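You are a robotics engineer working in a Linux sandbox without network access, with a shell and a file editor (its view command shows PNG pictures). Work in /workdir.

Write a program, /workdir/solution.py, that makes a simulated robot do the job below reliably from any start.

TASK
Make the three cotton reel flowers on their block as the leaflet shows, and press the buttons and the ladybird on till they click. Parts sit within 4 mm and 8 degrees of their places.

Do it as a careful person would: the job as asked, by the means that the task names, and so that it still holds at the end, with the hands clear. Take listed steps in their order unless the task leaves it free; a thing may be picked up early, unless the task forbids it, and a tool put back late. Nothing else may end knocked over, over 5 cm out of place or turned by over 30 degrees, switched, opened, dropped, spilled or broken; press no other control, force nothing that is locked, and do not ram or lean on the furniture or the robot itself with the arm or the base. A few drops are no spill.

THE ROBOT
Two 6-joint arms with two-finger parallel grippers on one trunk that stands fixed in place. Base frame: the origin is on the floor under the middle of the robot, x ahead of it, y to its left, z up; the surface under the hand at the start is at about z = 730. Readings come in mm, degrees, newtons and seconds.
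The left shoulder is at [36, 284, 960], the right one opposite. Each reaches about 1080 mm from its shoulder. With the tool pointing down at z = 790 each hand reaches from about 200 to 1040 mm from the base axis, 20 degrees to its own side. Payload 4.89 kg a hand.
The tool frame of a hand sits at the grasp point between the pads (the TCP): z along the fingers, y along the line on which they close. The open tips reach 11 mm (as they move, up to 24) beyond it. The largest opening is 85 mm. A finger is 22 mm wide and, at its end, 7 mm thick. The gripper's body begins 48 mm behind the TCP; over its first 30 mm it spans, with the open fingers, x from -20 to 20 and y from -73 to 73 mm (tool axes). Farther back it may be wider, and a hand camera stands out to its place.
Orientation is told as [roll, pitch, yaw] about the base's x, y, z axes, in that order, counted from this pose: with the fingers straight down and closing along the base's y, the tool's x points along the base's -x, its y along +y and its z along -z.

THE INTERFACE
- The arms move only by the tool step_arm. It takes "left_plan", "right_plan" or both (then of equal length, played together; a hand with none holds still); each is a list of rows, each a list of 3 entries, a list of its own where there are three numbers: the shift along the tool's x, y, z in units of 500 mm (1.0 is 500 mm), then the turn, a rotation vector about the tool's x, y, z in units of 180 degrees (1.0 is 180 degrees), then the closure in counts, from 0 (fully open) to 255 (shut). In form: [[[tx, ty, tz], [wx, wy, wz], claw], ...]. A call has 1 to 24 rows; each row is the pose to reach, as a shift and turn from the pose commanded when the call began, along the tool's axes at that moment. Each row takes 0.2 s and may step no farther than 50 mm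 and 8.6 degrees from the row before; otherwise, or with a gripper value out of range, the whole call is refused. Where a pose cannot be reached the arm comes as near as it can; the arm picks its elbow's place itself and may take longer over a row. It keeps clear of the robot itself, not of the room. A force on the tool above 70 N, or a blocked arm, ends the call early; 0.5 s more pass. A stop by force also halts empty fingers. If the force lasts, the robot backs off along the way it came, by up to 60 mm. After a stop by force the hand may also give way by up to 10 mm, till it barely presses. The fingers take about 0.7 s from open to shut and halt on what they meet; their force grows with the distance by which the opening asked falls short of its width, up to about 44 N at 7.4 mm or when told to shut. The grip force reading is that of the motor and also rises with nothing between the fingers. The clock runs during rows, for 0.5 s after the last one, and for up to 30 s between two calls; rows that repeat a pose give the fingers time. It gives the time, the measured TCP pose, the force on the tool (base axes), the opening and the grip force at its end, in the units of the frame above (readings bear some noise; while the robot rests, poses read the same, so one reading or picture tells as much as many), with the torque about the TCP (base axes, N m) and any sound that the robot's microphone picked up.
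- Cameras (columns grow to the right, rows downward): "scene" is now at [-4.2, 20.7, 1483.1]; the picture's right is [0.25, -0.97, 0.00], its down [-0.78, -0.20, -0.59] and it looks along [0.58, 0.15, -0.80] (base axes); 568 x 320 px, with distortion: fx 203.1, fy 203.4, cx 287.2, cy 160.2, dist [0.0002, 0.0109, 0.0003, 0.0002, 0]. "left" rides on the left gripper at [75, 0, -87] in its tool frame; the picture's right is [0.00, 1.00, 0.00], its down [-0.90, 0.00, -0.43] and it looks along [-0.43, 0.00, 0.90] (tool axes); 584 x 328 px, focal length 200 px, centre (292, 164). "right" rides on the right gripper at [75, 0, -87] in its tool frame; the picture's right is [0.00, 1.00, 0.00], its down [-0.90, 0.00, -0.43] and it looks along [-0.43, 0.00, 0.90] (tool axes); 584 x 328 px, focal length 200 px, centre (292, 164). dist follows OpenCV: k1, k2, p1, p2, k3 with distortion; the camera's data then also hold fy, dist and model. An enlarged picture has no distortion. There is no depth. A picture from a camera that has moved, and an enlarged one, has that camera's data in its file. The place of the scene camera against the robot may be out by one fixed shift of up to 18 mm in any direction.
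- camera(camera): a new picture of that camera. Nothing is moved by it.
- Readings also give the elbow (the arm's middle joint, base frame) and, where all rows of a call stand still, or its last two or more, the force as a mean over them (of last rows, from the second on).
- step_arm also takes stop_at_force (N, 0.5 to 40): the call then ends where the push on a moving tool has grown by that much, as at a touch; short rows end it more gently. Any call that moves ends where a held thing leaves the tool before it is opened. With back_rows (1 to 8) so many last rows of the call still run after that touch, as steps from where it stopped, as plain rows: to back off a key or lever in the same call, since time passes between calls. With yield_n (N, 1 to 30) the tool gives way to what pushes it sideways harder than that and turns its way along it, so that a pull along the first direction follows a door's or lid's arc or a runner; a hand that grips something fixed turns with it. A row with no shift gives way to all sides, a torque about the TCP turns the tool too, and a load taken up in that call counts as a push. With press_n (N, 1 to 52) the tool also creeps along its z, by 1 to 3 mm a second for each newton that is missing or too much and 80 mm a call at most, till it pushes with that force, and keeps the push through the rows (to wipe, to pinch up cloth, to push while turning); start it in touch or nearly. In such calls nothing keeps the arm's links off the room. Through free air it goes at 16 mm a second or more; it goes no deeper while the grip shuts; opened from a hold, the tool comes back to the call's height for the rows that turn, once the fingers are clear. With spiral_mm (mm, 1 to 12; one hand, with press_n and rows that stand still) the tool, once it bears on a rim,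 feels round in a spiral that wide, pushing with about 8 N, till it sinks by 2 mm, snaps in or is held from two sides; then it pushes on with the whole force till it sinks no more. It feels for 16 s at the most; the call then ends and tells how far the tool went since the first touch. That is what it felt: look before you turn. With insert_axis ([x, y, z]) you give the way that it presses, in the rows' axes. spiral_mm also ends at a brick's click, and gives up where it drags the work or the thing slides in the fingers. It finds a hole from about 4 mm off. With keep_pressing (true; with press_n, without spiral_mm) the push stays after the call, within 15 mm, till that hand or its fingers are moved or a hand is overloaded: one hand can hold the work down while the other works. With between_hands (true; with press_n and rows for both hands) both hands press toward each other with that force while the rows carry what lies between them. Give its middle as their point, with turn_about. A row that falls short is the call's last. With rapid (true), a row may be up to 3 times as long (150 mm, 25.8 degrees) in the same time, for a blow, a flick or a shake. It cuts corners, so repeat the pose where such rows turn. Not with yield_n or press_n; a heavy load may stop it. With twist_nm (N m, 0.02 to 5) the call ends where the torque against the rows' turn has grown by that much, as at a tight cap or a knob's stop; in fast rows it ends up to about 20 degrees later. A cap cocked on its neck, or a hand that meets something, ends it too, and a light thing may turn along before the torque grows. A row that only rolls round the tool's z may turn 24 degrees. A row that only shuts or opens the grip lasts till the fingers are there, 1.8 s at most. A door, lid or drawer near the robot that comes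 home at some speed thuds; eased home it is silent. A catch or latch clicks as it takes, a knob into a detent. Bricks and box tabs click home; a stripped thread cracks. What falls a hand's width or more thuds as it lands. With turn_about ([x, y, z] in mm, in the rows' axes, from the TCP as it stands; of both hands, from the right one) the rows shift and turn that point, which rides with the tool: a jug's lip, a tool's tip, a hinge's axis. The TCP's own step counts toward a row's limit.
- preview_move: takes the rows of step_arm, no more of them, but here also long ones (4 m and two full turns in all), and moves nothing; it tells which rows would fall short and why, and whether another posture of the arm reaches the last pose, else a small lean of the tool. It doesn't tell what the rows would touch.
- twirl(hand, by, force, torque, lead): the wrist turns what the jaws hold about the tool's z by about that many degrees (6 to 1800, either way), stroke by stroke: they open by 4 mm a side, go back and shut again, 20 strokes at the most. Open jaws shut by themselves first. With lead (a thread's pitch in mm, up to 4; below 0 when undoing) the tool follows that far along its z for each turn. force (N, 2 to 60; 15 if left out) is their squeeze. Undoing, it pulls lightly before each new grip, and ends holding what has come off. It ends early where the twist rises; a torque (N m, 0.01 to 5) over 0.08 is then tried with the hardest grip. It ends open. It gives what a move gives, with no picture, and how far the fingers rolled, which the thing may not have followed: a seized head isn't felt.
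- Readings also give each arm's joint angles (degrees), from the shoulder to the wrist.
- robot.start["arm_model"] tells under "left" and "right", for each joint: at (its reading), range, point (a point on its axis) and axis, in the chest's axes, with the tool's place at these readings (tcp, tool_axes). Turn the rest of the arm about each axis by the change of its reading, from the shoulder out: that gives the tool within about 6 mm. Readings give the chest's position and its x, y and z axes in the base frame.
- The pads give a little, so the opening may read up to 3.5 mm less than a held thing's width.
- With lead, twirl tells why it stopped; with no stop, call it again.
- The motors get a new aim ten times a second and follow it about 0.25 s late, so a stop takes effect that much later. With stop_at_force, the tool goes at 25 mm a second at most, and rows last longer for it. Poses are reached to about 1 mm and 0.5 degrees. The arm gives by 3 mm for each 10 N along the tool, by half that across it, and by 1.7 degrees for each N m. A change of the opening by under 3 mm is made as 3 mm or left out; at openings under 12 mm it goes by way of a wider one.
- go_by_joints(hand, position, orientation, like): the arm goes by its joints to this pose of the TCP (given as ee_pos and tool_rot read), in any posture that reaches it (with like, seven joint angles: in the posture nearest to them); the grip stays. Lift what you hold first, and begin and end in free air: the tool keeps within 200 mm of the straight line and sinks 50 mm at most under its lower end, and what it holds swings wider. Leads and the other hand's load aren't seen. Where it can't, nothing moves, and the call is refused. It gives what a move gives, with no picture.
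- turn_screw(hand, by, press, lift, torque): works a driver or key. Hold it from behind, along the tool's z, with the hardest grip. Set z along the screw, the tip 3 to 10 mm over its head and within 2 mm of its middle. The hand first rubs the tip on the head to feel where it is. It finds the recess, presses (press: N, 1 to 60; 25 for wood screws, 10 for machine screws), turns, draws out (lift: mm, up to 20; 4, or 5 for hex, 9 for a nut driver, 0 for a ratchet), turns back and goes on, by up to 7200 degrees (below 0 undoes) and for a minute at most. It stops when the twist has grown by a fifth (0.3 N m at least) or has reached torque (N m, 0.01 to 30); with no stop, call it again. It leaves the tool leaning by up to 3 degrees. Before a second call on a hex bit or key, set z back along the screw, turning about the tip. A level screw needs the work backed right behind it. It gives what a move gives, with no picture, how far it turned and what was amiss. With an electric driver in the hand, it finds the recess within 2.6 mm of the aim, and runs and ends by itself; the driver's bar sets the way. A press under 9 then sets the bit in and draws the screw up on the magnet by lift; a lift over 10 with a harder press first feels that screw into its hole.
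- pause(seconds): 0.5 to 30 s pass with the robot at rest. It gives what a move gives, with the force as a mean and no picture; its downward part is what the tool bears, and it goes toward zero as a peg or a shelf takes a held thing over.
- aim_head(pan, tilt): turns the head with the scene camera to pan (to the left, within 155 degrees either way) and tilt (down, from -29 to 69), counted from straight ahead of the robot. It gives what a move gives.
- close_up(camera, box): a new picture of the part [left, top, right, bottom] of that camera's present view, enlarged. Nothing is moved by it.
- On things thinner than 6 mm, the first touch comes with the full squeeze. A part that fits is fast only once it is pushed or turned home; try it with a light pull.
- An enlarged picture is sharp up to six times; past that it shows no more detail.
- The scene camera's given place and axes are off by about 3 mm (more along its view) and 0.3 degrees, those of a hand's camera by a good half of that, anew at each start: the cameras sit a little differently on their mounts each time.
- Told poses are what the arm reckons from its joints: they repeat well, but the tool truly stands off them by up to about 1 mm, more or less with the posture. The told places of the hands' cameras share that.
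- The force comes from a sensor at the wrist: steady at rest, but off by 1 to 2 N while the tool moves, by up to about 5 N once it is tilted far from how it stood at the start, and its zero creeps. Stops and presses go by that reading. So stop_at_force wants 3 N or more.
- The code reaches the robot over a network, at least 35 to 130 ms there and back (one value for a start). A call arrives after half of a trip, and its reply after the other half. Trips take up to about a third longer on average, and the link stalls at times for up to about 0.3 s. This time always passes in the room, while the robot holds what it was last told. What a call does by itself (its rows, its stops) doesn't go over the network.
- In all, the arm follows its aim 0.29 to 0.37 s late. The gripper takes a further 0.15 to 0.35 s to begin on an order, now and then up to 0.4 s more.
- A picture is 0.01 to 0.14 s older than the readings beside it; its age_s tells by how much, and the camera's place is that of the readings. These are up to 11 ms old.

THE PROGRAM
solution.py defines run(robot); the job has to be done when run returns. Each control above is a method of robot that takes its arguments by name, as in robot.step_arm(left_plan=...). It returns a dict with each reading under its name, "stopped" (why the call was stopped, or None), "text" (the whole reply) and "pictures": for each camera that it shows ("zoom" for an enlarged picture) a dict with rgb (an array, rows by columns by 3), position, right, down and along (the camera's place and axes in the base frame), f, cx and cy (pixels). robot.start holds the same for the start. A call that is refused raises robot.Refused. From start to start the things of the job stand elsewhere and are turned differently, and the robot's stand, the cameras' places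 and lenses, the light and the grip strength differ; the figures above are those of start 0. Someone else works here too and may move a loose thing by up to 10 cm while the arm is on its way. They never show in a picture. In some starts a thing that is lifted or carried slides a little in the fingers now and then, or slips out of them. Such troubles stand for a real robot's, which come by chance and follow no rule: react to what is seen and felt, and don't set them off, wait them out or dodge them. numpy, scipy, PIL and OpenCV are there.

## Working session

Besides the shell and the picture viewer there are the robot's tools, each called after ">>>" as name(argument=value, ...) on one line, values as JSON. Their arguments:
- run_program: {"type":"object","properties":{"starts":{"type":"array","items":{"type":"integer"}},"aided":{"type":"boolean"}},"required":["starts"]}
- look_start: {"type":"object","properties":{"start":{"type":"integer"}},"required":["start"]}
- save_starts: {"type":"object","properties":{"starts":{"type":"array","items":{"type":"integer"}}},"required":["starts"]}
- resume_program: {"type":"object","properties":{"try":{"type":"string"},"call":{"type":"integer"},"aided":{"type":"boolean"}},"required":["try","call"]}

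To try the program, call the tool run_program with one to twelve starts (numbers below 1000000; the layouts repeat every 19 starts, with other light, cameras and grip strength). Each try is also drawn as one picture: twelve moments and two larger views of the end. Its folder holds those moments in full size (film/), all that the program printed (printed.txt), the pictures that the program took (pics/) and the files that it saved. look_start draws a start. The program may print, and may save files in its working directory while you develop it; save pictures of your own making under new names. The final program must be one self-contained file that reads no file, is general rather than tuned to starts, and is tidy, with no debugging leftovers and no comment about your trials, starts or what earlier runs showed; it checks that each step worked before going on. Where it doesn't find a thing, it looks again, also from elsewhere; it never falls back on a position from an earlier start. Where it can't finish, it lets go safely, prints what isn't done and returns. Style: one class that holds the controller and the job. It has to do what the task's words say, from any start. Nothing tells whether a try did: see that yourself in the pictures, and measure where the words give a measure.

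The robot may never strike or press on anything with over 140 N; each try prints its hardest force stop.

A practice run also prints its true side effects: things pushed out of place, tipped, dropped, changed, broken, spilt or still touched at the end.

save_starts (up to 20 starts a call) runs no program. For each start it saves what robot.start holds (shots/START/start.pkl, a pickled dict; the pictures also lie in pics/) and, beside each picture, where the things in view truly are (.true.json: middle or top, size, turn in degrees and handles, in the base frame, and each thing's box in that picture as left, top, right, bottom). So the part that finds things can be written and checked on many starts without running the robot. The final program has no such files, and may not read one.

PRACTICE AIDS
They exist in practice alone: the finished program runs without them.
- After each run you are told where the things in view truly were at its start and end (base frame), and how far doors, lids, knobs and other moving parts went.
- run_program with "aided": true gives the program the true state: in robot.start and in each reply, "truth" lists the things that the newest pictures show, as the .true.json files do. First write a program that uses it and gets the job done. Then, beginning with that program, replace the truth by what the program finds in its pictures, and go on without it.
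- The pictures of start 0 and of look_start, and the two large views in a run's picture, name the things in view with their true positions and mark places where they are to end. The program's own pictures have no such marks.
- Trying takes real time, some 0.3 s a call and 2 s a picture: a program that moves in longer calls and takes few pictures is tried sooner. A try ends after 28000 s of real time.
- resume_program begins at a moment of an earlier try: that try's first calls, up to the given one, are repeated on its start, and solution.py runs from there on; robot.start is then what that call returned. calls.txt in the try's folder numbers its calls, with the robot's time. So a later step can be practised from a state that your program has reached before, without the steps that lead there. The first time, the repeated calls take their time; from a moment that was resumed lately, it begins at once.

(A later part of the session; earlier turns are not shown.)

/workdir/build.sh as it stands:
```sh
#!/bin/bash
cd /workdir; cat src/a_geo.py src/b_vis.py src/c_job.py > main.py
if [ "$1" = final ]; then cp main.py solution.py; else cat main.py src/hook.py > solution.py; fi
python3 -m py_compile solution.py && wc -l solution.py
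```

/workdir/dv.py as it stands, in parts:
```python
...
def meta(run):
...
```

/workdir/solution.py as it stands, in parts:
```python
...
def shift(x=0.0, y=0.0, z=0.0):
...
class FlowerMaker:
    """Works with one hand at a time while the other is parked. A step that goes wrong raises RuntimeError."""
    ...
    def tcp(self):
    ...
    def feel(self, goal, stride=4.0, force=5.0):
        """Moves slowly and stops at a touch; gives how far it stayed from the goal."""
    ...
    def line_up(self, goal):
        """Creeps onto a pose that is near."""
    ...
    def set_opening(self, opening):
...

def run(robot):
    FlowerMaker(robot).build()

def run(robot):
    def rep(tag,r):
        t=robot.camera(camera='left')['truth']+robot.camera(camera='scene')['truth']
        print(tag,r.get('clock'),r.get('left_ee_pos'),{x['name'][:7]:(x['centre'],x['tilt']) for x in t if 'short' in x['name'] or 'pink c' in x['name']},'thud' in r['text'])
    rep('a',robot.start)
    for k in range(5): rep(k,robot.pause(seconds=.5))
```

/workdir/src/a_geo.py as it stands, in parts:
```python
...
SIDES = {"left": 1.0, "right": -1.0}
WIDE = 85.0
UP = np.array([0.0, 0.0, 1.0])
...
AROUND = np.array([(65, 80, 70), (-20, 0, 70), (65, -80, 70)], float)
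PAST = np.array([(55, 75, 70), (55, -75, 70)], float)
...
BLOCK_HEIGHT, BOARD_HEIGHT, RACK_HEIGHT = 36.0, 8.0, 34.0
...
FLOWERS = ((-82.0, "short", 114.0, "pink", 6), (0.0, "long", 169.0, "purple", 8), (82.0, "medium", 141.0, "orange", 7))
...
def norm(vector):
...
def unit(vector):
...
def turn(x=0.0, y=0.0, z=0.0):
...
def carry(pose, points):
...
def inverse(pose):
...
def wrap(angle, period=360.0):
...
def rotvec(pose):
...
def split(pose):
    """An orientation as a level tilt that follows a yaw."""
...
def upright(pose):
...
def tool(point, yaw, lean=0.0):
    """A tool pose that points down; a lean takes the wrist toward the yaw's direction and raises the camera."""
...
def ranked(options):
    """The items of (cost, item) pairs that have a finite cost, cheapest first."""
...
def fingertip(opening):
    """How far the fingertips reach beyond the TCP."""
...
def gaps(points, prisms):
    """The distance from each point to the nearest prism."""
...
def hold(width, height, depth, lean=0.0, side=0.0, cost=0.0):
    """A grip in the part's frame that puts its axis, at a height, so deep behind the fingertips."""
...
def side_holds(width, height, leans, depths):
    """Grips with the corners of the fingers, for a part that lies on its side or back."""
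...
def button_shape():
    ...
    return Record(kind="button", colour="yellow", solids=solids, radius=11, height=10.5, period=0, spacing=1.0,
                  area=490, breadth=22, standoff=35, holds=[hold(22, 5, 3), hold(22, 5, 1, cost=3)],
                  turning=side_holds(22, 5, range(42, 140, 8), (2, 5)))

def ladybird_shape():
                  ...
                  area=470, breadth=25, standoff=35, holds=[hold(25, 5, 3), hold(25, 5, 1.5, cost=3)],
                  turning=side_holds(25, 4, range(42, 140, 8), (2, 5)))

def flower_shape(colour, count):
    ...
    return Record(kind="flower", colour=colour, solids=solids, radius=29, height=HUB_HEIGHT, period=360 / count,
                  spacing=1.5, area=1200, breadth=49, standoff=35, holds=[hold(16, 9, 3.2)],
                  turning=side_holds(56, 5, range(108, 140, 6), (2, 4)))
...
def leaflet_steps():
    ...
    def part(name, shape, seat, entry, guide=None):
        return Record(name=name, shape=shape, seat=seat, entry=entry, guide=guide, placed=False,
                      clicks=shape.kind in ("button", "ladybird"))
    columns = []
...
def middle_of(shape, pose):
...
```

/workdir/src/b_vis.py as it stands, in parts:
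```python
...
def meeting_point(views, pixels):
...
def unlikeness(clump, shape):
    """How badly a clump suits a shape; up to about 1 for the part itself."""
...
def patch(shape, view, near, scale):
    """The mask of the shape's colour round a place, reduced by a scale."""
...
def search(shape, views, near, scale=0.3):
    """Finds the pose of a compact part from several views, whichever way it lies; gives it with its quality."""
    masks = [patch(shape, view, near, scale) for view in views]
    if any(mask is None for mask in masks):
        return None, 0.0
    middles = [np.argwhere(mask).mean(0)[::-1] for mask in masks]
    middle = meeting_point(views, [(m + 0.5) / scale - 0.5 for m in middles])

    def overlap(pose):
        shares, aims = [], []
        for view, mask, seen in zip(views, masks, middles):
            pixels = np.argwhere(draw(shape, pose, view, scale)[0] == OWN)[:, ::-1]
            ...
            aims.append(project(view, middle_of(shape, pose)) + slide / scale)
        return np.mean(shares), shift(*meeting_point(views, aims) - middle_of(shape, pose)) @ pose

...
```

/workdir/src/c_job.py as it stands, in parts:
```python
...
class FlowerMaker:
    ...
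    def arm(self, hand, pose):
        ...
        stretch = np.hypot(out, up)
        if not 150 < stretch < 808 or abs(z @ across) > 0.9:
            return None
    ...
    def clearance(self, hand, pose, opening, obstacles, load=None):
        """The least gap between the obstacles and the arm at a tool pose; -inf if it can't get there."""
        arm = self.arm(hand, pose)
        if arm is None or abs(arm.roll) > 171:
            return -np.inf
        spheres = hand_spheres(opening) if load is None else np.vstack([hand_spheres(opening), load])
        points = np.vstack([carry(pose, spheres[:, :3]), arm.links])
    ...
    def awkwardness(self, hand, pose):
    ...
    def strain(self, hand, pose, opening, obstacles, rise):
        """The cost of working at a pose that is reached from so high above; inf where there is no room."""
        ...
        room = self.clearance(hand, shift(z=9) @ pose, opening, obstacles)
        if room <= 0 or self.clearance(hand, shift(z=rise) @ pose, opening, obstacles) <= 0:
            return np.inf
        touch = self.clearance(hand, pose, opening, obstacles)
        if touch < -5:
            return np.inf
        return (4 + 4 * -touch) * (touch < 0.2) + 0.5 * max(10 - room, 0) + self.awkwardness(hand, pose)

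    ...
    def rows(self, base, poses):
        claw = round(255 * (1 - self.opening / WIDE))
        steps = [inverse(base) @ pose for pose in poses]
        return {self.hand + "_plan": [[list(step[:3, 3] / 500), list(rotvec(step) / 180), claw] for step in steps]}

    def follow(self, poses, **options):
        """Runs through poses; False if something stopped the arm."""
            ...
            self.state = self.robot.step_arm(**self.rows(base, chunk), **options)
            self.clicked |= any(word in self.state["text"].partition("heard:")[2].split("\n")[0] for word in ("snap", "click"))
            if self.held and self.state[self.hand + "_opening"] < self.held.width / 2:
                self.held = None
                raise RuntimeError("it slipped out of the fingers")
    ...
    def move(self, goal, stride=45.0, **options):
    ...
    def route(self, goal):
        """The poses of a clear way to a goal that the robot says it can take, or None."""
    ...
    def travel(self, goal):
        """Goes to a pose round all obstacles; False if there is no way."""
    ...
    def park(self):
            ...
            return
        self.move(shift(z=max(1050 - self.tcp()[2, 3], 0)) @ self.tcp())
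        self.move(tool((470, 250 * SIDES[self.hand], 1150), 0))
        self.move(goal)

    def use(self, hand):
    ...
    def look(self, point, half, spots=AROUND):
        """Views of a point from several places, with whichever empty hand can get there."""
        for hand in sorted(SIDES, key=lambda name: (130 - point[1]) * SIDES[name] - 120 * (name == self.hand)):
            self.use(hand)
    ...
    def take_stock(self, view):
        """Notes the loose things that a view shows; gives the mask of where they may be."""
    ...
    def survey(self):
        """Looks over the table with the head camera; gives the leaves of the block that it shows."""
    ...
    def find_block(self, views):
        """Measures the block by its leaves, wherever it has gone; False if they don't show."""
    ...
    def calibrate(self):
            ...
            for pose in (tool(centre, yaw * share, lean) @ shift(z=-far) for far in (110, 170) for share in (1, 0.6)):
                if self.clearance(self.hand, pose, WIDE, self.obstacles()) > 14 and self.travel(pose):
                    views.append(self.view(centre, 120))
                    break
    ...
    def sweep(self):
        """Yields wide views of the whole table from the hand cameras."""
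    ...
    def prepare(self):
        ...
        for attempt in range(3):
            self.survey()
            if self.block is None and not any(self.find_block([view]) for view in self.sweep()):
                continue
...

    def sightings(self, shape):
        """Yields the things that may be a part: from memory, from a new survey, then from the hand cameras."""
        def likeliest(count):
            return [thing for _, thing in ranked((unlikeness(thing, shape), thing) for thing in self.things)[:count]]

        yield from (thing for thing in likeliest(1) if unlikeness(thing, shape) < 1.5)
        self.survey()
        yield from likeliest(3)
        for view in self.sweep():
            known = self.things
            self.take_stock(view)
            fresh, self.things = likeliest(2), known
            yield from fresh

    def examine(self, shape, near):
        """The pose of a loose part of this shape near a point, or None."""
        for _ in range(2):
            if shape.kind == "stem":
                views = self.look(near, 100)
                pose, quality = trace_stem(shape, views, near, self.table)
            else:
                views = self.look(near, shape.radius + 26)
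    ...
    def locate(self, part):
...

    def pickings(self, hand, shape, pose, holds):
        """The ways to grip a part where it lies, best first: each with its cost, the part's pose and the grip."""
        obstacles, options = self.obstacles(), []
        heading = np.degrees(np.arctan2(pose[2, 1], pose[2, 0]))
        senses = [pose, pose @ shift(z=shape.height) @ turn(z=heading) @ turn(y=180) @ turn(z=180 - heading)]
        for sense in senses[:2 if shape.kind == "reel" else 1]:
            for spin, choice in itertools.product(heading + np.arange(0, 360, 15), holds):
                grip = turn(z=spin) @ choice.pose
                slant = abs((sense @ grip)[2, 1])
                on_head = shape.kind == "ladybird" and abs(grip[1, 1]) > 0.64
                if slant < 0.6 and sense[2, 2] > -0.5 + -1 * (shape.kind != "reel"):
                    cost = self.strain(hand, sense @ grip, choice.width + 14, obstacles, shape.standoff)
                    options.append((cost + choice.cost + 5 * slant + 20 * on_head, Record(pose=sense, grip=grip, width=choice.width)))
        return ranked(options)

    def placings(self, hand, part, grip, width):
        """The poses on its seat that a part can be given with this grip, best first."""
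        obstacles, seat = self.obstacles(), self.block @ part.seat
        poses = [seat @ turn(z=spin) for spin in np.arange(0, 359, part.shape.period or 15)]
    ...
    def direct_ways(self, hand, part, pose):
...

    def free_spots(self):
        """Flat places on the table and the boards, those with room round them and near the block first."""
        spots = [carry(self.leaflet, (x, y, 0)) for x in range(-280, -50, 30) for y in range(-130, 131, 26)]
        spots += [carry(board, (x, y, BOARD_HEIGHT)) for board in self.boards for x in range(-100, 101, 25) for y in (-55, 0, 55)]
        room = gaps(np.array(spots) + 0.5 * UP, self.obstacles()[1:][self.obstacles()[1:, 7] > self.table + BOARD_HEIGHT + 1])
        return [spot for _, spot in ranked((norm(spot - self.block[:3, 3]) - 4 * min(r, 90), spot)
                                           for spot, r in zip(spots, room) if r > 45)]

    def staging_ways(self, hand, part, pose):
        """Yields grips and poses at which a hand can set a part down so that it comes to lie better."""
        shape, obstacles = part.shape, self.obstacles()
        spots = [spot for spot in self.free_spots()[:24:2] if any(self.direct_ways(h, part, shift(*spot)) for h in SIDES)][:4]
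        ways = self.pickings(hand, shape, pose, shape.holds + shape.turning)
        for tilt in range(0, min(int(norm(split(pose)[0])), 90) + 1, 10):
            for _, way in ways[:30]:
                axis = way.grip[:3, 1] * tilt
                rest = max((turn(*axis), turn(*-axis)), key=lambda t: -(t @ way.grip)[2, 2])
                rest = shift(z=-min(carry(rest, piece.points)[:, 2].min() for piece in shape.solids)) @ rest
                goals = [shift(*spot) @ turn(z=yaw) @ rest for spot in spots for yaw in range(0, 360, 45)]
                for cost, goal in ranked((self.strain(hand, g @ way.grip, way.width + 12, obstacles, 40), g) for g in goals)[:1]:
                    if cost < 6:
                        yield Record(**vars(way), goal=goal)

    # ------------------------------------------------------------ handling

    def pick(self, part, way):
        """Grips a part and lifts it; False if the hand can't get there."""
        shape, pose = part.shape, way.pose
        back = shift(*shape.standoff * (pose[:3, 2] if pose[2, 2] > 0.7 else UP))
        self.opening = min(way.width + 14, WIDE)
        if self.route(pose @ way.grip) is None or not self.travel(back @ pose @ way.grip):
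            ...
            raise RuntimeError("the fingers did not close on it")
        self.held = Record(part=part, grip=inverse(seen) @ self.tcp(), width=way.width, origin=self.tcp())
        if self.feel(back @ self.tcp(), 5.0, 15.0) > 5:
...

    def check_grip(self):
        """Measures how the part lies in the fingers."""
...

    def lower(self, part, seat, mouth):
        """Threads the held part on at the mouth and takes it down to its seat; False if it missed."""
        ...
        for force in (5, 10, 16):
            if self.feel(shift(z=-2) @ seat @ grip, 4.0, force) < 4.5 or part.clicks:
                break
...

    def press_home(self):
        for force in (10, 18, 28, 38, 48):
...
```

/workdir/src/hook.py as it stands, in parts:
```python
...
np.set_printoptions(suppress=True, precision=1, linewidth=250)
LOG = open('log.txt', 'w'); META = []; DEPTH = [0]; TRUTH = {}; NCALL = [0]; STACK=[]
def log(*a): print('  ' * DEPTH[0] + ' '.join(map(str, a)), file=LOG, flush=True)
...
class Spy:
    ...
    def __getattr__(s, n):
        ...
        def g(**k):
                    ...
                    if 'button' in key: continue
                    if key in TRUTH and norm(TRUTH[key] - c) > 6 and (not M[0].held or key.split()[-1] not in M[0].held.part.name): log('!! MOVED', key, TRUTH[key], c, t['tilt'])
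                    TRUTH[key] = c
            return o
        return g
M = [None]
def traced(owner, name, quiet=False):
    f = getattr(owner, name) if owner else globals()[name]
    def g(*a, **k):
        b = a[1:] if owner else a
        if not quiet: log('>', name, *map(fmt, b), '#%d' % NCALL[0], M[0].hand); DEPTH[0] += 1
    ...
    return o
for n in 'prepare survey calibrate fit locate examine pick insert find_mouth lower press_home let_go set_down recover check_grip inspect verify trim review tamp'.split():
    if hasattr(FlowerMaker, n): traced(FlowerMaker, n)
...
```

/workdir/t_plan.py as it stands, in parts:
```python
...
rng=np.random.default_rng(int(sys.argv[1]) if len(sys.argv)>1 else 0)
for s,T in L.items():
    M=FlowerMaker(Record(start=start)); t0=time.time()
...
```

```bash
cd /workdir && python3 - <<'E'
from dv import *
for m in meta('013_start0')[100:161:3]:
    print(m['n'],m['call'],[ (t['name'][:6],t['yaw'],t['centre'][2]) for t in m['truth'] if ('stem' in t['name'] or 'reel' in t['name']) and abs(t['centre'][1]-190)<60])
s=open('solution.py').read()
i=s.rindex('def run(robot):')
s=s[:i]+'''def run(robot):
    M=FlowerMaker(robot); M.state=robot.start; M.opening=0
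    def rep(tag):
        t=robot.camera(camera='left')['truth']+robot.camera(camera='scene')['truth']
        print(tag,M.state['clock'],M.state['left_ee_pos'],{x['name'][:7]:(x['centre'],x['tilt']) for x in t if 'short' in x['name'] or 'pink c' in x['name']},'thud' in M.state['text'])
    T=M.tcp(); at=lambda z:shift(z=z-T[2,3])@T
    M.line_up(at(918.6)); M.feel(at(903.6),1.5,4); M.feel(at(883.6),3); M.feel(at(796.6),4,5); rep('end')
    M.set_opening(43); M.feel(at(940),5,10); rep('up')
'''
open('solution.py','w').write(s)
E
```

```text
100 363 [('short ', 16.0, 799.0), ('long g', 17.0, 826.0), ('medium', 49.0, 813.0)]
103 368 [('short ', 16.0, 799.0), ('long g', 17.0, 826.0), ('medium', 49.0, 813.0)]
106 377 [('short ', 16.0, 799.0), ('long g', 17.0, 826.0), ('medium', 49.0, 813.0)]
109 380 [('short ', 16.0, 799.0), ('long g', 17.0, 826.0), ('medium', 49.0, 813.0)]
112 389 [('short ', 16.0, 799.0), ('long g', 17.0, 826.0), ('medium', 49.0, 813.0)]
115 400 [('short ', 16.0, 799.0), ('long g', 17.0, 826.0), ('medium', 49.0, 813.0)]
118 413 [('short ', 16.0, 799.0), ('long g', 17.0, 826.0), ('medium', 49.0, 813.0)]
121 422 [('short ', 16.0, 799.0), ('long g', 17.0, 826.0), ('medium', 49.0, 813.0)]
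124 435 [('short ', 16.0, 799.0), ('long g', 17.0, 826.0), ('medium', 49.0, 813.0)]
127 444 [('short ', 16.0, 799.0), ('long g', 17.0, 826.0), ('medium', 49.0, 813.0)]
130 453 [('short ', 16.0, 799.0), ('long g', 17.0, 826.0), ('medium', 49.0, 813.0)]
133 464 [('short ', 16.0, 799.0), ('long g', 17.0, 826.0), ('medium', 49.0, 813.0)]
136 473 [('short ', 16.0, 799.0), ('long g', 17.0, 826.0), ('medium', 49.0, 813.0)]
139 486 [('short ', 16.0, 799.0), ('long g', 17.0, 826.0), ('medium', 49.0, 813.0)]
142 494 [('short ', 16.0, 799.0), ('pink c', 67.0, 894.0), ('long g', 17.0, 826.0), ('medium', 49.0, 813.0)]
145 514 [('short ', 16.0, 799.0), ('pink c', 67.0, 786.0), ('long g', 17.0, 826.0), ('medium', 49.0, 812.0)]
148 527 [('short ', 16.0, 799.0), ('pink c', 67.0, 786.0), ('long g', 17.0, 826.0), ('medium', 49.0, 812.0)]
151 535 [('short ', 16.0, 799.0), ('pink c', 67.0, 786.0), ('long g', 17.0, 826.0), ('purple', -119.0, 949.0), ('medium', 49.0, 812.0)]
154 552 [('short ', 16.0, 799.0), ('pink c', 67.0, 786.0), ('long g', 17.0, 826.0), ('purple', -118.0, 786.0), ('medium', 49.0, 812.0)]
157 564 [('short ', 16.0, 799.0), ('pink c', 67.0, 786.0), ('long g', 17.0, 826.0), ('purple', -118.0, 786.0), ('medium', 49.0, 812.0)]
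160 572 [('short ', 16.0, 799.0), ('pink c', 67.0, 786.0), ('long g', 17.0, 826.0), ('purple', -118.0, 786.0), ('medium', 49.0, 812.0), ('orange', 127.0, 921.0)]
```

>>> resume_program(try="013_start0", call=571, aided=true)

```text
start 0: the program ran to its end; ended at 746 s after 12 calls; force stops 0; side effects: none; picture: runs/016_start0/film.png
truly, at the start (base frame, mm): flower block middle [452.0, 192.0, 751.0], turned 37.0 degrees; short green stem middle [585.0, 422.0, 801.0], turned 90.0 degrees; pink cotton reel middle [385.0, 597.0, 754.0], turned 36.0 degrees; pink tin flower middle [688.0, -98.0, 736.0], turned -139.0 degrees; long green stem middle [585.0, 538.0, 828.0], turned 90.0 degrees; purple cotton reel middle [362.0, 501.0, 758.0], turned -24.0 degrees; purple tin flower middle [432.0, -168.0, 744.0], turned -97.0 degrees; medium green stem middle [585.0, 480.0, 814.0], turned 90.0 degrees; orange cotton reel middle [521.0, 444.0, 758.0], turned 92.0 degrees; orange tin flower middle [551.0, -23.0, 744.0], turned -15.0 degrees; yellow button middle [373.0, 15.0, 743.0], turned -180.0 degrees; yellow button middle [689.0, -195.0, 735.0], turned 102.0 degrees; yellow button middle [584.0, -195.0, 735.0], turned 44.0 degrees; wooden ladybird middle [474.0, 15.0, 745.0], turned 38.0 degrees; petal board middle [490.0, -80.0, 734.0], turned -90.0 degrees; flower leaflet middle [726.0, 200.0, 863.0], turned -90.0 degrees
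truly, at the end (base frame, mm): flower block middle [452.0, 192.0, 751.0], turned 37.0 degrees; short green stem middle [386.0, 143.0, 799.0], turned 16.0 degrees; pink cotton reel middle [386.0, 142.0, 786.0], turned 67.0 degrees; pink tin flower middle [688.0, -98.0, 736.0], turned -139.0 degrees; long green stem middle [452.0, 192.0, 826.0], turned 17.0 degrees; purple cotton reel middle [452.0, 191.0, 786.0], turned -118.0 degrees; purple tin flower middle [432.0, -168.0, 744.0], turned -97.0 degrees; medium green stem middle [518.0, 241.0, 812.0], turned 49.0 degrees; orange cotton reel middle [517.0, 241.0, 786.0], turned 127.0 degrees; orange tin flower middle [551.0, -23.0, 744.0], turned -15.0 degrees; yellow button middle [373.0, 15.0, 743.0], turned -180.0 degrees; yellow button middle [689.0, -195.0, 735.0], turned 102.0 degrees; yellow button middle [584.0, -195.0, 735.0], turned 44.0 degrees; wooden ladybird middle [500.0, 196.0, 774.0], turned 36.0 degrees; flower leaflet middle [726.0, 200.0, 863.0], turned -90.0 degrees; stem board middle [490.0, 480.0, 747.0], turned -90.0 degrees
end 736.1 [521.4, 248.9, 798.6] {'short g': ([386.0, 143.0, 799.0], 0), 'pink co': ([386.0, 142.0, 786.0], 0)} False
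up 745.5 [521.4, 249.0, 939.6] {'short g': ([386.0, 143.0, 799.0], 0), 'pink co': ([386.0, 142.0, 786.0], 0)} False
```

```bash
cd /workdir && python3 - <<'E'
import re
def sub(path,a,b,count=1):
    s=open(path).read(); assert a in s,(path,a[:60]); open(path,'w').write(s.replace(a,b,count))
G,Vv,J='src/a_geo.py','src/b_vis.py','src/c_job.py'
sub(G,"turning=side_holds(22, 5, range(42, 140, 8), (2, 5)))","turning=side_holds(22, 5, range(18, 140, 8), (0, 2, 5)))")
sub(G,"turning=side_holds(25, 4, range(42, 140, 8), (2, 5)))","turning=side_holds(25, 4, range(18, 140, 8), (0, 2, 5)))")
sub(G,"standoff=35, holds=[hold(16, 9, 3.2)],","standoff=35,\n                  holds=[hold(16, 9, 3.2), hold(16, 9, 2, 12, cost=4), hold(16, 9, 2, -12, cost=4)],")
sub(G,"""        return Record(name=name, shape=shape, seat=seat, entry=entry, guide=guide, placed=False,
                      clicks=shape.kind in ("button", "ladybird"))""","""        return Record(name=name, shape=shape, seat=seat, entry=entry, guide=guide, placed=False, done=False, tries=0,
                      loose=shape.kind in ("button", "ladybird"))""")
sub(Vv,"""    masks = [patch(shape, view, near, scale) for view in views]
    if any(mask is None for mask in masks):
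        return None, 0.0
""","""    showing = [(view, mask) for view in views for mask in [patch(shape, view, near, scale)] if mask is not None]
    if len(showing) < 2:
        return None, 0.0
    largest = max(mask.sum() for _, mask in showing)
    showing.sort(key=lambda pair: -pair[1].sum())
    coloured, masks = zip(*showing[:2], *(pair for pair in showing[2:] if pair[1].sum() > largest / 5))
""")
sub(Vv,"middle = meeting_point(views, [(m + 0.5)","middle = meeting_point(coloured, [(m + 0.5)")
sub(Vv,"in zip(views, masks, middles):","in zip(coloured, masks, middles):")
sub(Vv,"shift(*meeting_point(views, aims)","shift(*meeting_point(coloured, aims)")
sub(J,"if not 150 < stretch < 808 or","if not 140 < stretch < 813 or")
sub(J,"if arm is None or abs(arm.roll) > 171:","if arm is None or abs(arm.roll) > 174:")
sub(J,"""        arm = self.arm(hand, pose)
        if arm is None:
            return np.inf
        return (arm.roll""","""        \"\"\"A cost that grows toward the limits of the arm; inf too near them.\"\"\"
        arm = self.arm(hand, pose)
        if arm is None or not 150 < arm.stretch < 803 or abs(arm.roll) > 168:
            return np.inf
        return (arm.roll""")
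sub(J,"""        return (4 + 4 * -touch) * (touch < 0.2) + 0.5 * max(10 - room, 0) + self.awkwardness(hand, pose)""",
"""        posture = max(self.awkwardness(hand, pose), self.awkwardness(hand, shift(z=rise) @ pose))
        return (4 - 4 * touch) * (touch < 0.2) + 0.5 * max(10 - room, 0) + posture""")
sub(J,"""        if room <= 0 or self.clearance(hand, shift(z=rise) @ pose, opening, obstacles) <= 0:
            return np.inf
        touch = self.clearance(hand, pose, opening, obstacles)
        if touch < -5:
            return np.inf
""","""        touch = self.clearance(hand, pose, opening, obstacles) if room > 0 else -np.inf
        if touch < -5:
            return np.inf
""")
sub(J,"""        claw = round(255 * (1 - self.opening / WIDE))
        steps = [inverse(base) @ pose for pose in poses]
        return {self.hand + "_plan": [[list(step[:3, 3] / 500), list(rotvec(step) / 180), claw] for step in steps]}
""","""        claw, rows, last = round(255 * (1 - self.opening / WIDE)), [], np.zeros(3)
        for pose in poses:
            step = inverse(base) @ pose
            short = rotvec(step)
            last = min((short, short - 360 * unit(short)), key=lambda vector: norm(vector - last))
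            rows.append([list(step[:3, 3] / 500), list(last / 180), claw])
        return {self.hand + "_plan": rows}
""")
sub(J,"""            self.clicked |= any(word in self.state["text"].partition("heard:")[2].split("\\n")[0] for word in ("snap", "click"))
""","""            sounds = self.state["text"].partition("heard:")[2].partition("\\n")[0]
            self.clicked |= "snap" in sounds or "click" in sounds
""")
sub(J,"""        self.move(shift(z=max(1050 - self.tcp()[2, 3], 0)) @ self.tcp())
        self.move(tool((470, 250 * SIDES[self.hand], 1150), 0))
        self.move(goal)
""","""        x, y, z = self.tcp()[:3, 3]
        if z < 980:
            self.feel(shift(z=980 - z) @ self.tcp(), 5.0, 15.0)
        self.move(tool((min(x, 500), np.clip(y, -350, 350), 1150), 0))
        self.move(goal)
""")
sub(J,"""                if self.clearance(self.hand, pose, WIDE, self.obstacles()) > 14 and self.travel(pose):
""","""                clear = self.clearance(self.hand, pose, WIDE, self.obstacles()) > 14
                if clear and self.awkwardness(self.hand, pose) < 3 and self.travel(pose):
""")
sub(J,"- 120 * (name == self.hand))","- 300 * (name == self.hand))")
s=open(J).read()
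a=s.index("    def sightings(self, shape):"); b=s.index("    def examine(")
s=s[:a]+'''    def sightings(self, shape):
        """Yields the things that may be a part: from memory, from a new survey, then from the hand cameras."""
        def likeliest(count, limit):
            options = ranked((unlikeness(thing, shape), thing) for thing in self.things)
            return [thing for cost, thing in options[:count] if cost < limit]

        yield from likeliest(1, 1.4)
        self.survey()
        yield from likeliest(3, 1.4)
        doubtful, tried = likeliest(3, np.inf), []
        for view in self.sweep():
            known = self.things
            self.take_stock(view)
            fresh, self.things = likeliest(2, 1.8), known
            for thing in fresh:
                if all(norm(thing.middle - other) > 25 for other in tried):
                    tried.append(thing.middle)
                    yield thing
        yield from doubtful

'''+s[b:]
a=s.index("    def pickings("); b=s.index("    def placings(")
s=s[:a]+'''    def pickings(self, hand, shape, pose, holds):
        """The ways to grip a part where it lies, best first: each with its cost, the part's pose and the grip."""
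        obstacles, options, senses = self.obstacles(), [], [pose]
        if shape.kind == "reel":  # either end may go on top
            senses = [p for p in (pose, pose @ shift(z=shape.height) @ turn(y=180)) if p[2, 2] > -0.5]
        for sense in senses:
            level = np.degrees(np.arctan2(sense[2, 1], sense[2, 0]))
            for spin, choice in itertools.product(level + np.arange(0, 360, 15), holds):
                grip = turn(z=spin) @ choice.pose
                slant = abs((sense @ grip)[2, 1])
                if slant < 0.6:
                    cost = choice.cost + 5 * slant + self.strain(hand, sense @ grip, choice.width + 14, obstacles, shape.standoff)
                    if shape.kind == "ladybird":  # a finger that meets its head at an angle twists it
                        cost += np.interp(abs(grip[1, 1]), (0.55, 0.75, 0.95, 0.98), (0, 10, 10, 3))
                    options.append((cost, Record(pose=sense, grip=grip, width=choice.width)))
        return ranked(options)

'''+s[b:]
a=s.index("    def free_spots("); b=s.index("    # ------------------------------------------------------------ handling")
s=s[:a]+'''    def free_spots(self):
        """Flat places on the table and the boards, those with room round them and near the block first."""
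        spots = [carry(self.leaflet, (x, y, 0)) for x in range(-280, -50, 30) for y in range(-130, 131, 26)]
        spots += [carry(board, (x, y, BOARD_HEIGHT)) for board in self.boards for x in range(-100, 101, 25) for y in (-55, 0, 55)]
        tall = [obstacle for obstacle in self.obstacles() if obstacle[7] > self.table + BOARD_HEIGHT + 1]
        options = [(norm(spot - self.block[:3, 3]) - 4 * min(room, 90), spot)
                   for spot, room in zip(spots, gaps(np.array(spots), tall)) if room > 45]
        return [spot for _, spot in ranked(options)]

    def restings(self, hand, shape, way, spots, tilt):
        """The poses in which a part in this grip can be let go at these spots, tipped by so much, best first."""
        axis, obstacles = way.grip[:3, 1] * tilt, self.obstacles()
        rest = max((turn(*axis), turn(*-axis)), key=lambda pose: -(pose @ way.grip)[2, 2])
        rest = shift(z=-min(carry(rest, piece.points)[:, 2].min() for piece in shape.solids)) @ rest
        goals = [shift(*spot) @ turn(z=yaw) @ rest @ shift(z=-shape.height / 2 * (tilt > 80)) for spot in spots for yaw in range(0, 360, 45)]
        options = ranked((self.strain(hand, goal @ way.grip, way.width + 12, obstacles, 40), goal) for goal in goals)
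        return [goal for cost, goal in options if cost < 8]

    def staging_ways(self, hand, part, pose):
        """Yields grips, each with the poses at which the hand can then set a part down so that it lies better."""
        shape = part.shape
        spots = [spot for spot in self.free_spots()[:24:2] if any(self.direct_ways(h, part, shift(*spot)) for h in SIDES)][:4]
        ways = self.pickings(hand, shape, pose, shape.holds + shape.turning)
        for tilt in range(0, min(int(norm(split(pose)[0])), 80) + 1, 10):
            for _, way in ways[:30]:
                goals = self.restings(hand, shape, way, spots, tilt)
                if goals:
                    yield way, goals

'''+s[b:]
s=s.replace("width=way.width, origin=self.tcp())","width=way.width, origin=seen)")
a=s.index("    def pick(self"); b=s.index("    def check_grip(")
s=s[:a]+'''    def grip(self, part, way):
        """Closes the fingers on a part where it lies; gives the way back out, or None if the hand can't get there."""
        shape, pose = part.shape, way.pose
        back = shift(*(shape.standoff + part.entry * part.placed) * (pose[:3, 2] if pose[2, 2] > 0.7 else UP))
        self.opening = min(way.width + 14, WIDE)
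        if self.route(pose @ way.grip) is None or not self.travel(back @ pose @ way.grip):
            return None
        view = self.view(middle_of(shape, pose), max(shape.radius, shape.height / 2) + 12)
        seen, share = refine(shape, pose, [view], 2.0, (0.3, 0.3, 0.2, 0.1, 0.1, 1))
        if share < 0.25:
            raise RuntimeError("it has been moved")
        if self.feel(seen @ way.grip) > 4:
            raise RuntimeError("the fingers met something on their way down")
        self.set_opening(0)
        if abs(self.state[self.hand + "_opening"] - way.width) > 4:
            raise RuntimeError("the fingers did not close on it")
        self.held = Record(part=part, grip=inverse(seen) @ self.tcp(), width=way.width, origin=seen)
        self.clicked = False
        return back

    def pick(self, part, way):
        """Grips a part and lifts it; False if the hand can't get there."""
        back = self.grip(part, way)
        if back is not None and self.feel(back @ self.tcp(), 5.0, 15.0) > 5:
            raise RuntimeError("it is stuck")
        return back is not None

    def let_go(self, rise):
        width, self.held = self.held.width, None
        self.set_opening(min(width + 12, WIDE))
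        self.feel(shift(z=rise) @ self.tcp(), 5.0, 10.0)

    def set_down(self, goals):
        """Lowers the held part toward the first of these poses in reach till it touches down, and lets go."""
        rise, grip = self.held.part.shape.standoff, self.held.grip
        for goal in goals[:8]:
            if self.route(goal @ grip) and self.travel(shift(z=rise) @ goal @ grip):
                self.line_up(shift(z=0.5 * rise) @ goal @ grip)
                break
        self.feel(shift(z=self.table - 10 - (self.tcp() @ inverse(grip))[2, 3]) @ self.tcp(), 3.0)
        self.let_go(rise)

'''+s[b:]
a=s.index("            self.survey()\n        raise RuntimeError(\"its seat was not found\")")
s=s[:a]+'''            if not found:
                self.survey()
        if part.guide:
            part.guide.done = False
        raise RuntimeError("its seat was not found")

'''+s[s.index("    def lower("):]
s=s.replace("< 4.5 or part.clicks:","< 4.5 or part.loose:")
a=s.index("    def press_home(")
s=s[:a]+'''    def press_home(self, part):
        """Pushes harder and harder on a button or the ladybird till it has clicked."""
        for force in (10, 18, 28, 38, 50):
            if part.loose and not self.clicked:
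                self.follow([self.tcp()] * 6, press_n=force)
        part.loose &= not self.clicked

    def tamp(self, part, pose):
        """Presses a part home with the tips of the shut fingers."""
        top, obstacles = carry(pose, (0, 0, part.shape.height + fingertip(0))), self.obstacles()
        self.opening, self.clicked = 0, False
        poses = [tool(top, yaw) for yaw in range(0, 360, 30)]
        for _, goal in ranked((self.strain(self.hand, shift(z=8) @ p, 0, obstacles, 30), p) for p in poses)[:4]:
            if self.travel(shift(z=25) @ goal):
                self.feel(shift(z=-4) @ goal, 2.0)
                self.press_home(part)
                self.feel(shift(z=30) @ goal, 5.0, 10.0)
                return

    # ------------------------------------------------------------ the job

    def fit(self, part):
        """One try at taking a part from where it lies to its seat, or else to a better place to take it from."""
        pose = self.locate(part)
        hands = sorted(SIDES, key=lambda hand: hand != self.hand)
        direct = [(cost + 2 * (hand != self.hand), (hand, way)) for hand in hands for cost, way in self.direct_ways(hand, part, pose)[:4]]
        for _, (hand, way) in ranked(direct):
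            self.use(hand)
            if self.pick(part, way):
                self.insert(part)
                part.placed = True
                self.press_home(part)
                self.let_go(part.entry + 25)
                return
        for hand in hands:
            for way, goals in itertools.islice(self.staging_ways(hand, part, pose), 4):
                self.use(hand)
                if self.pick(part, way):
                    self.set_down(goals)
                    self.survey()
                    return
        raise RuntimeError("no hand can take it")

    def measure(self, part):
        """Where a part is on its seat and where it should be, or None if it isn't there. A button turns with its flower."""
        seat, shape = self.block @ part.seat, part.shape
        point = carry(seat, (0, 0, max(shape.height - 30, shape.height / 2)))
        for spots in (PAST, AROUND):
            views = self.look(point, 50, spots)
            pose, share = self.inspect(part, views)
            if share > 0.3:
                marker = part.guide if shape.kind == "button" else part
                yaw = split(pose if marker is part else self.inspect(marker, views)[0])[1]
                twist = wrap(yaw - split(seat)[1], marker.shape.period) if marker.shape.period else 0
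                return pose, shift(*seat[:3, 3]) @ turn(z=split(pose)[1] - twist)
            self.find_block(self.look(self.block[:3, 3], 135, PAST))
        return None

    def trim(self, part, pose, goal):
        """Takes hold of a part on its seat and sets it straight."""
        if part.shape.kind == "button":
            pose = upright(pose)
        part.placed = False
        ways = self.pickings(self.hand, part.shape, pose, part.shape.holds)
        part.placed = True
        for _, way in ways[:4]:
            if self.grip(part, way) is not None:
                level = shift(z=pose[2, 3] - goal[2, 3]) @ goal @ self.held.grip
                self.line_up(level)
                self.feel(shift(z=-2) @ goal @ self.held.grip, 2.0, 8.0)
                self.press_home(part)
                self.let_go(part.entry + 25)
                return

    def check(self, part):
        """Looks at a fitted part, and either passes it, corrects it or takes it for lost."""
        found = self.measure(part)
        if found is None:
            for other in self.parts[self.parts.index(part):]:
                if np.allclose(other.seat[:2, 3], part.seat[:2, 3]):
                    other.placed = other.done = False
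                    other.loose = other.shape.kind in ("button", "ladybird")
            raise RuntimeError("it is not on its seat")
        pose, goal = found
        ends = [(0, 0, 0), (0, 0, part.shape.height)]
        offset, angle = norm(carry(pose, ends) - carry(goal, ends)).max(), norm(rotvec(inverse(goal) @ pose))
        fixed = part.shape.kind == "ladybird" and not part.loose
        if not fixed and (offset > 2.4 or angle > 5.5):
            self.trim(part, pose, goal)
        elif part.loose:
            self.tamp(part, pose)
        else:
            part.done = offset < 4 and angle < 8

    def recover(self):
        """Puts down what the hand holds, gets clear and looks at the table anew."""
        if self.held and self.held.part.placed:
            self.let_go(self.held.part.entry + 25)
        elif self.held:
            shape, spots = self.held.part.shape, self.free_spots()[:3]
            self.set_down([self.held.origin] + self.restings(self.hand, shape, self.held, spots, 0))
        else:
            self.set_opening(min(self.state[self.hand + "_opening"] + 12, WIDE))
            self.feel(shift(z=40) @ self.tcp(), 5.0, 10.0)
        self.survey()

    def attempt(self, name, step, *arguments):
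        """Runs a step; False, after saying why, if it went wrong."""
        try:
            step(*arguments)
        except (RuntimeError, self.robot.Refused) as trouble:
            print(f"{name}: {trouble}")
            return False
        return True

    def work_through(self):
        """Fits and checks the parts in their order, going back to any that has come off; False if one won't go."""
        while not all(part.done for part in self.parts):
            part = next(part for part in self.parts if not part.done)
            part.tries += 1
            if part.tries > 12:
                return False
            if not self.attempt(part.name, self.check if part.placed else self.fit, part):
                if not any(self.attempt("getting clear", self.recover) for _ in range(3)):
                    return False
        return True

    def build(self):
        if self.attempt("getting ready", self.prepare) and self.work_through():
            for part in self.parts[-len(FLOWERS):]:  # a last look at each finished flower
                part.done = False
            self.work_through()
        if self.held:
            self.attempt("letting go", self.set_down, [])
        self.attempt("parking", self.park)
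        undone = [part.name for part in self.parts if not part.done]
        print("Not done: " + ", ".join(undone) if undone else "All three flowers and the ladybird are in place.")


def run(robot):
    FlowerMaker(robot).build()
'''
open(J,'w').write(s)
sub('src/hook.py',"verify trim review tamp","measure trim check tamp")
sub('src/hook.py',"(not M[0].held or key.split()[-1] not in M[0].held.part.name): log","key not in CARRIED: log")
sub('src/hook.py',"                    TRUTH[key] = c\n","""                    TRUTH[key] = c
                    if M[0].held and M[0].held.part.shape.kind in key and (M[0].held.part.name.split()[0] in key): CARRIED.add(key)
                    else: CARRIED.discard(key)
                h = M[0].held
                if h:
                    P = M[0].tcp() @ inverse(h.grip); m = carry(P, (0, -1.4 * (h.part.shape.kind == 'ladybird'), h.part.shape.height / 2)); t = near_truth(h.part.shape, m)
                    if t and (norm(m - t['centre']) > 1.6 or abs(t['tilt'] - norm(split(P)[0])) > 2.5): log('!! SLID', h.part.name, 'tool frame', (t['centre'] - m) @ M[0].tcp()[:3, :3], 'tilt', t['tilt'], '%.0f' % norm(split(P)[0]), 'pic', len(META))
""")
sub('src/hook.py',"if key in TRUTH and norm(TRUTH[key] - c) > 6 and","if key in TRUTH and norm(TRUTH[key] - c) > 6 and not (M[0].held and M[0].held.part.shape.kind in key) and")
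sub('src/hook.py',"STACK=[]","STACK=[]; CARRIED = set()")
E
./build.sh; sed -i 's/for s,T in L.items():/for s,T in [(s,L[s]) for s in (1,3,4,5,11,13,14,16,17)]:/' t_plan.py; python3 t_plan.py
```

```text
1525 solution.py
1 l7 l0 l0 l0 l9 l3 l0 r1 r1 r0 r0 r0 r0 9s
3 r4 l0 l0 l0 l15 l2 l0 r1 l0 l0 r0 r0 l0 11s
4 r15 l0 l0 l0 l0 l1 l0 r5 l0 l0 l0 NONE:button on the purple flower[2, 2] l3 20s
5 l4 l0 l0 l0 r1 r1 r1 l0 l0 l0 r0 r0 r0 9s
11 r6 l0 l0 l0 l0 r5 l0 l0 r0 l0 NONE:button on the pink flower[2, 2] l0 l3 20s
13 r4 l0 l0 l0 l0 l1 l0 r0 r0 r0 r0 r0 NONE:button on the orange flower[2, 2] 16s
14 r1 l0 l0 l0 l0 l0 l0 r0 r0 r1 NONE:button on the pink flower[2, 2] l1 l2 16s
16 r7 l0 l0 l0 l2 l4 l3 l5 l1 r0 l0 l0 l0 9s
17 l14 l0 l0 l0 l0 l3 l0 l1 r0 r0 l5 l0 r3 12s
```

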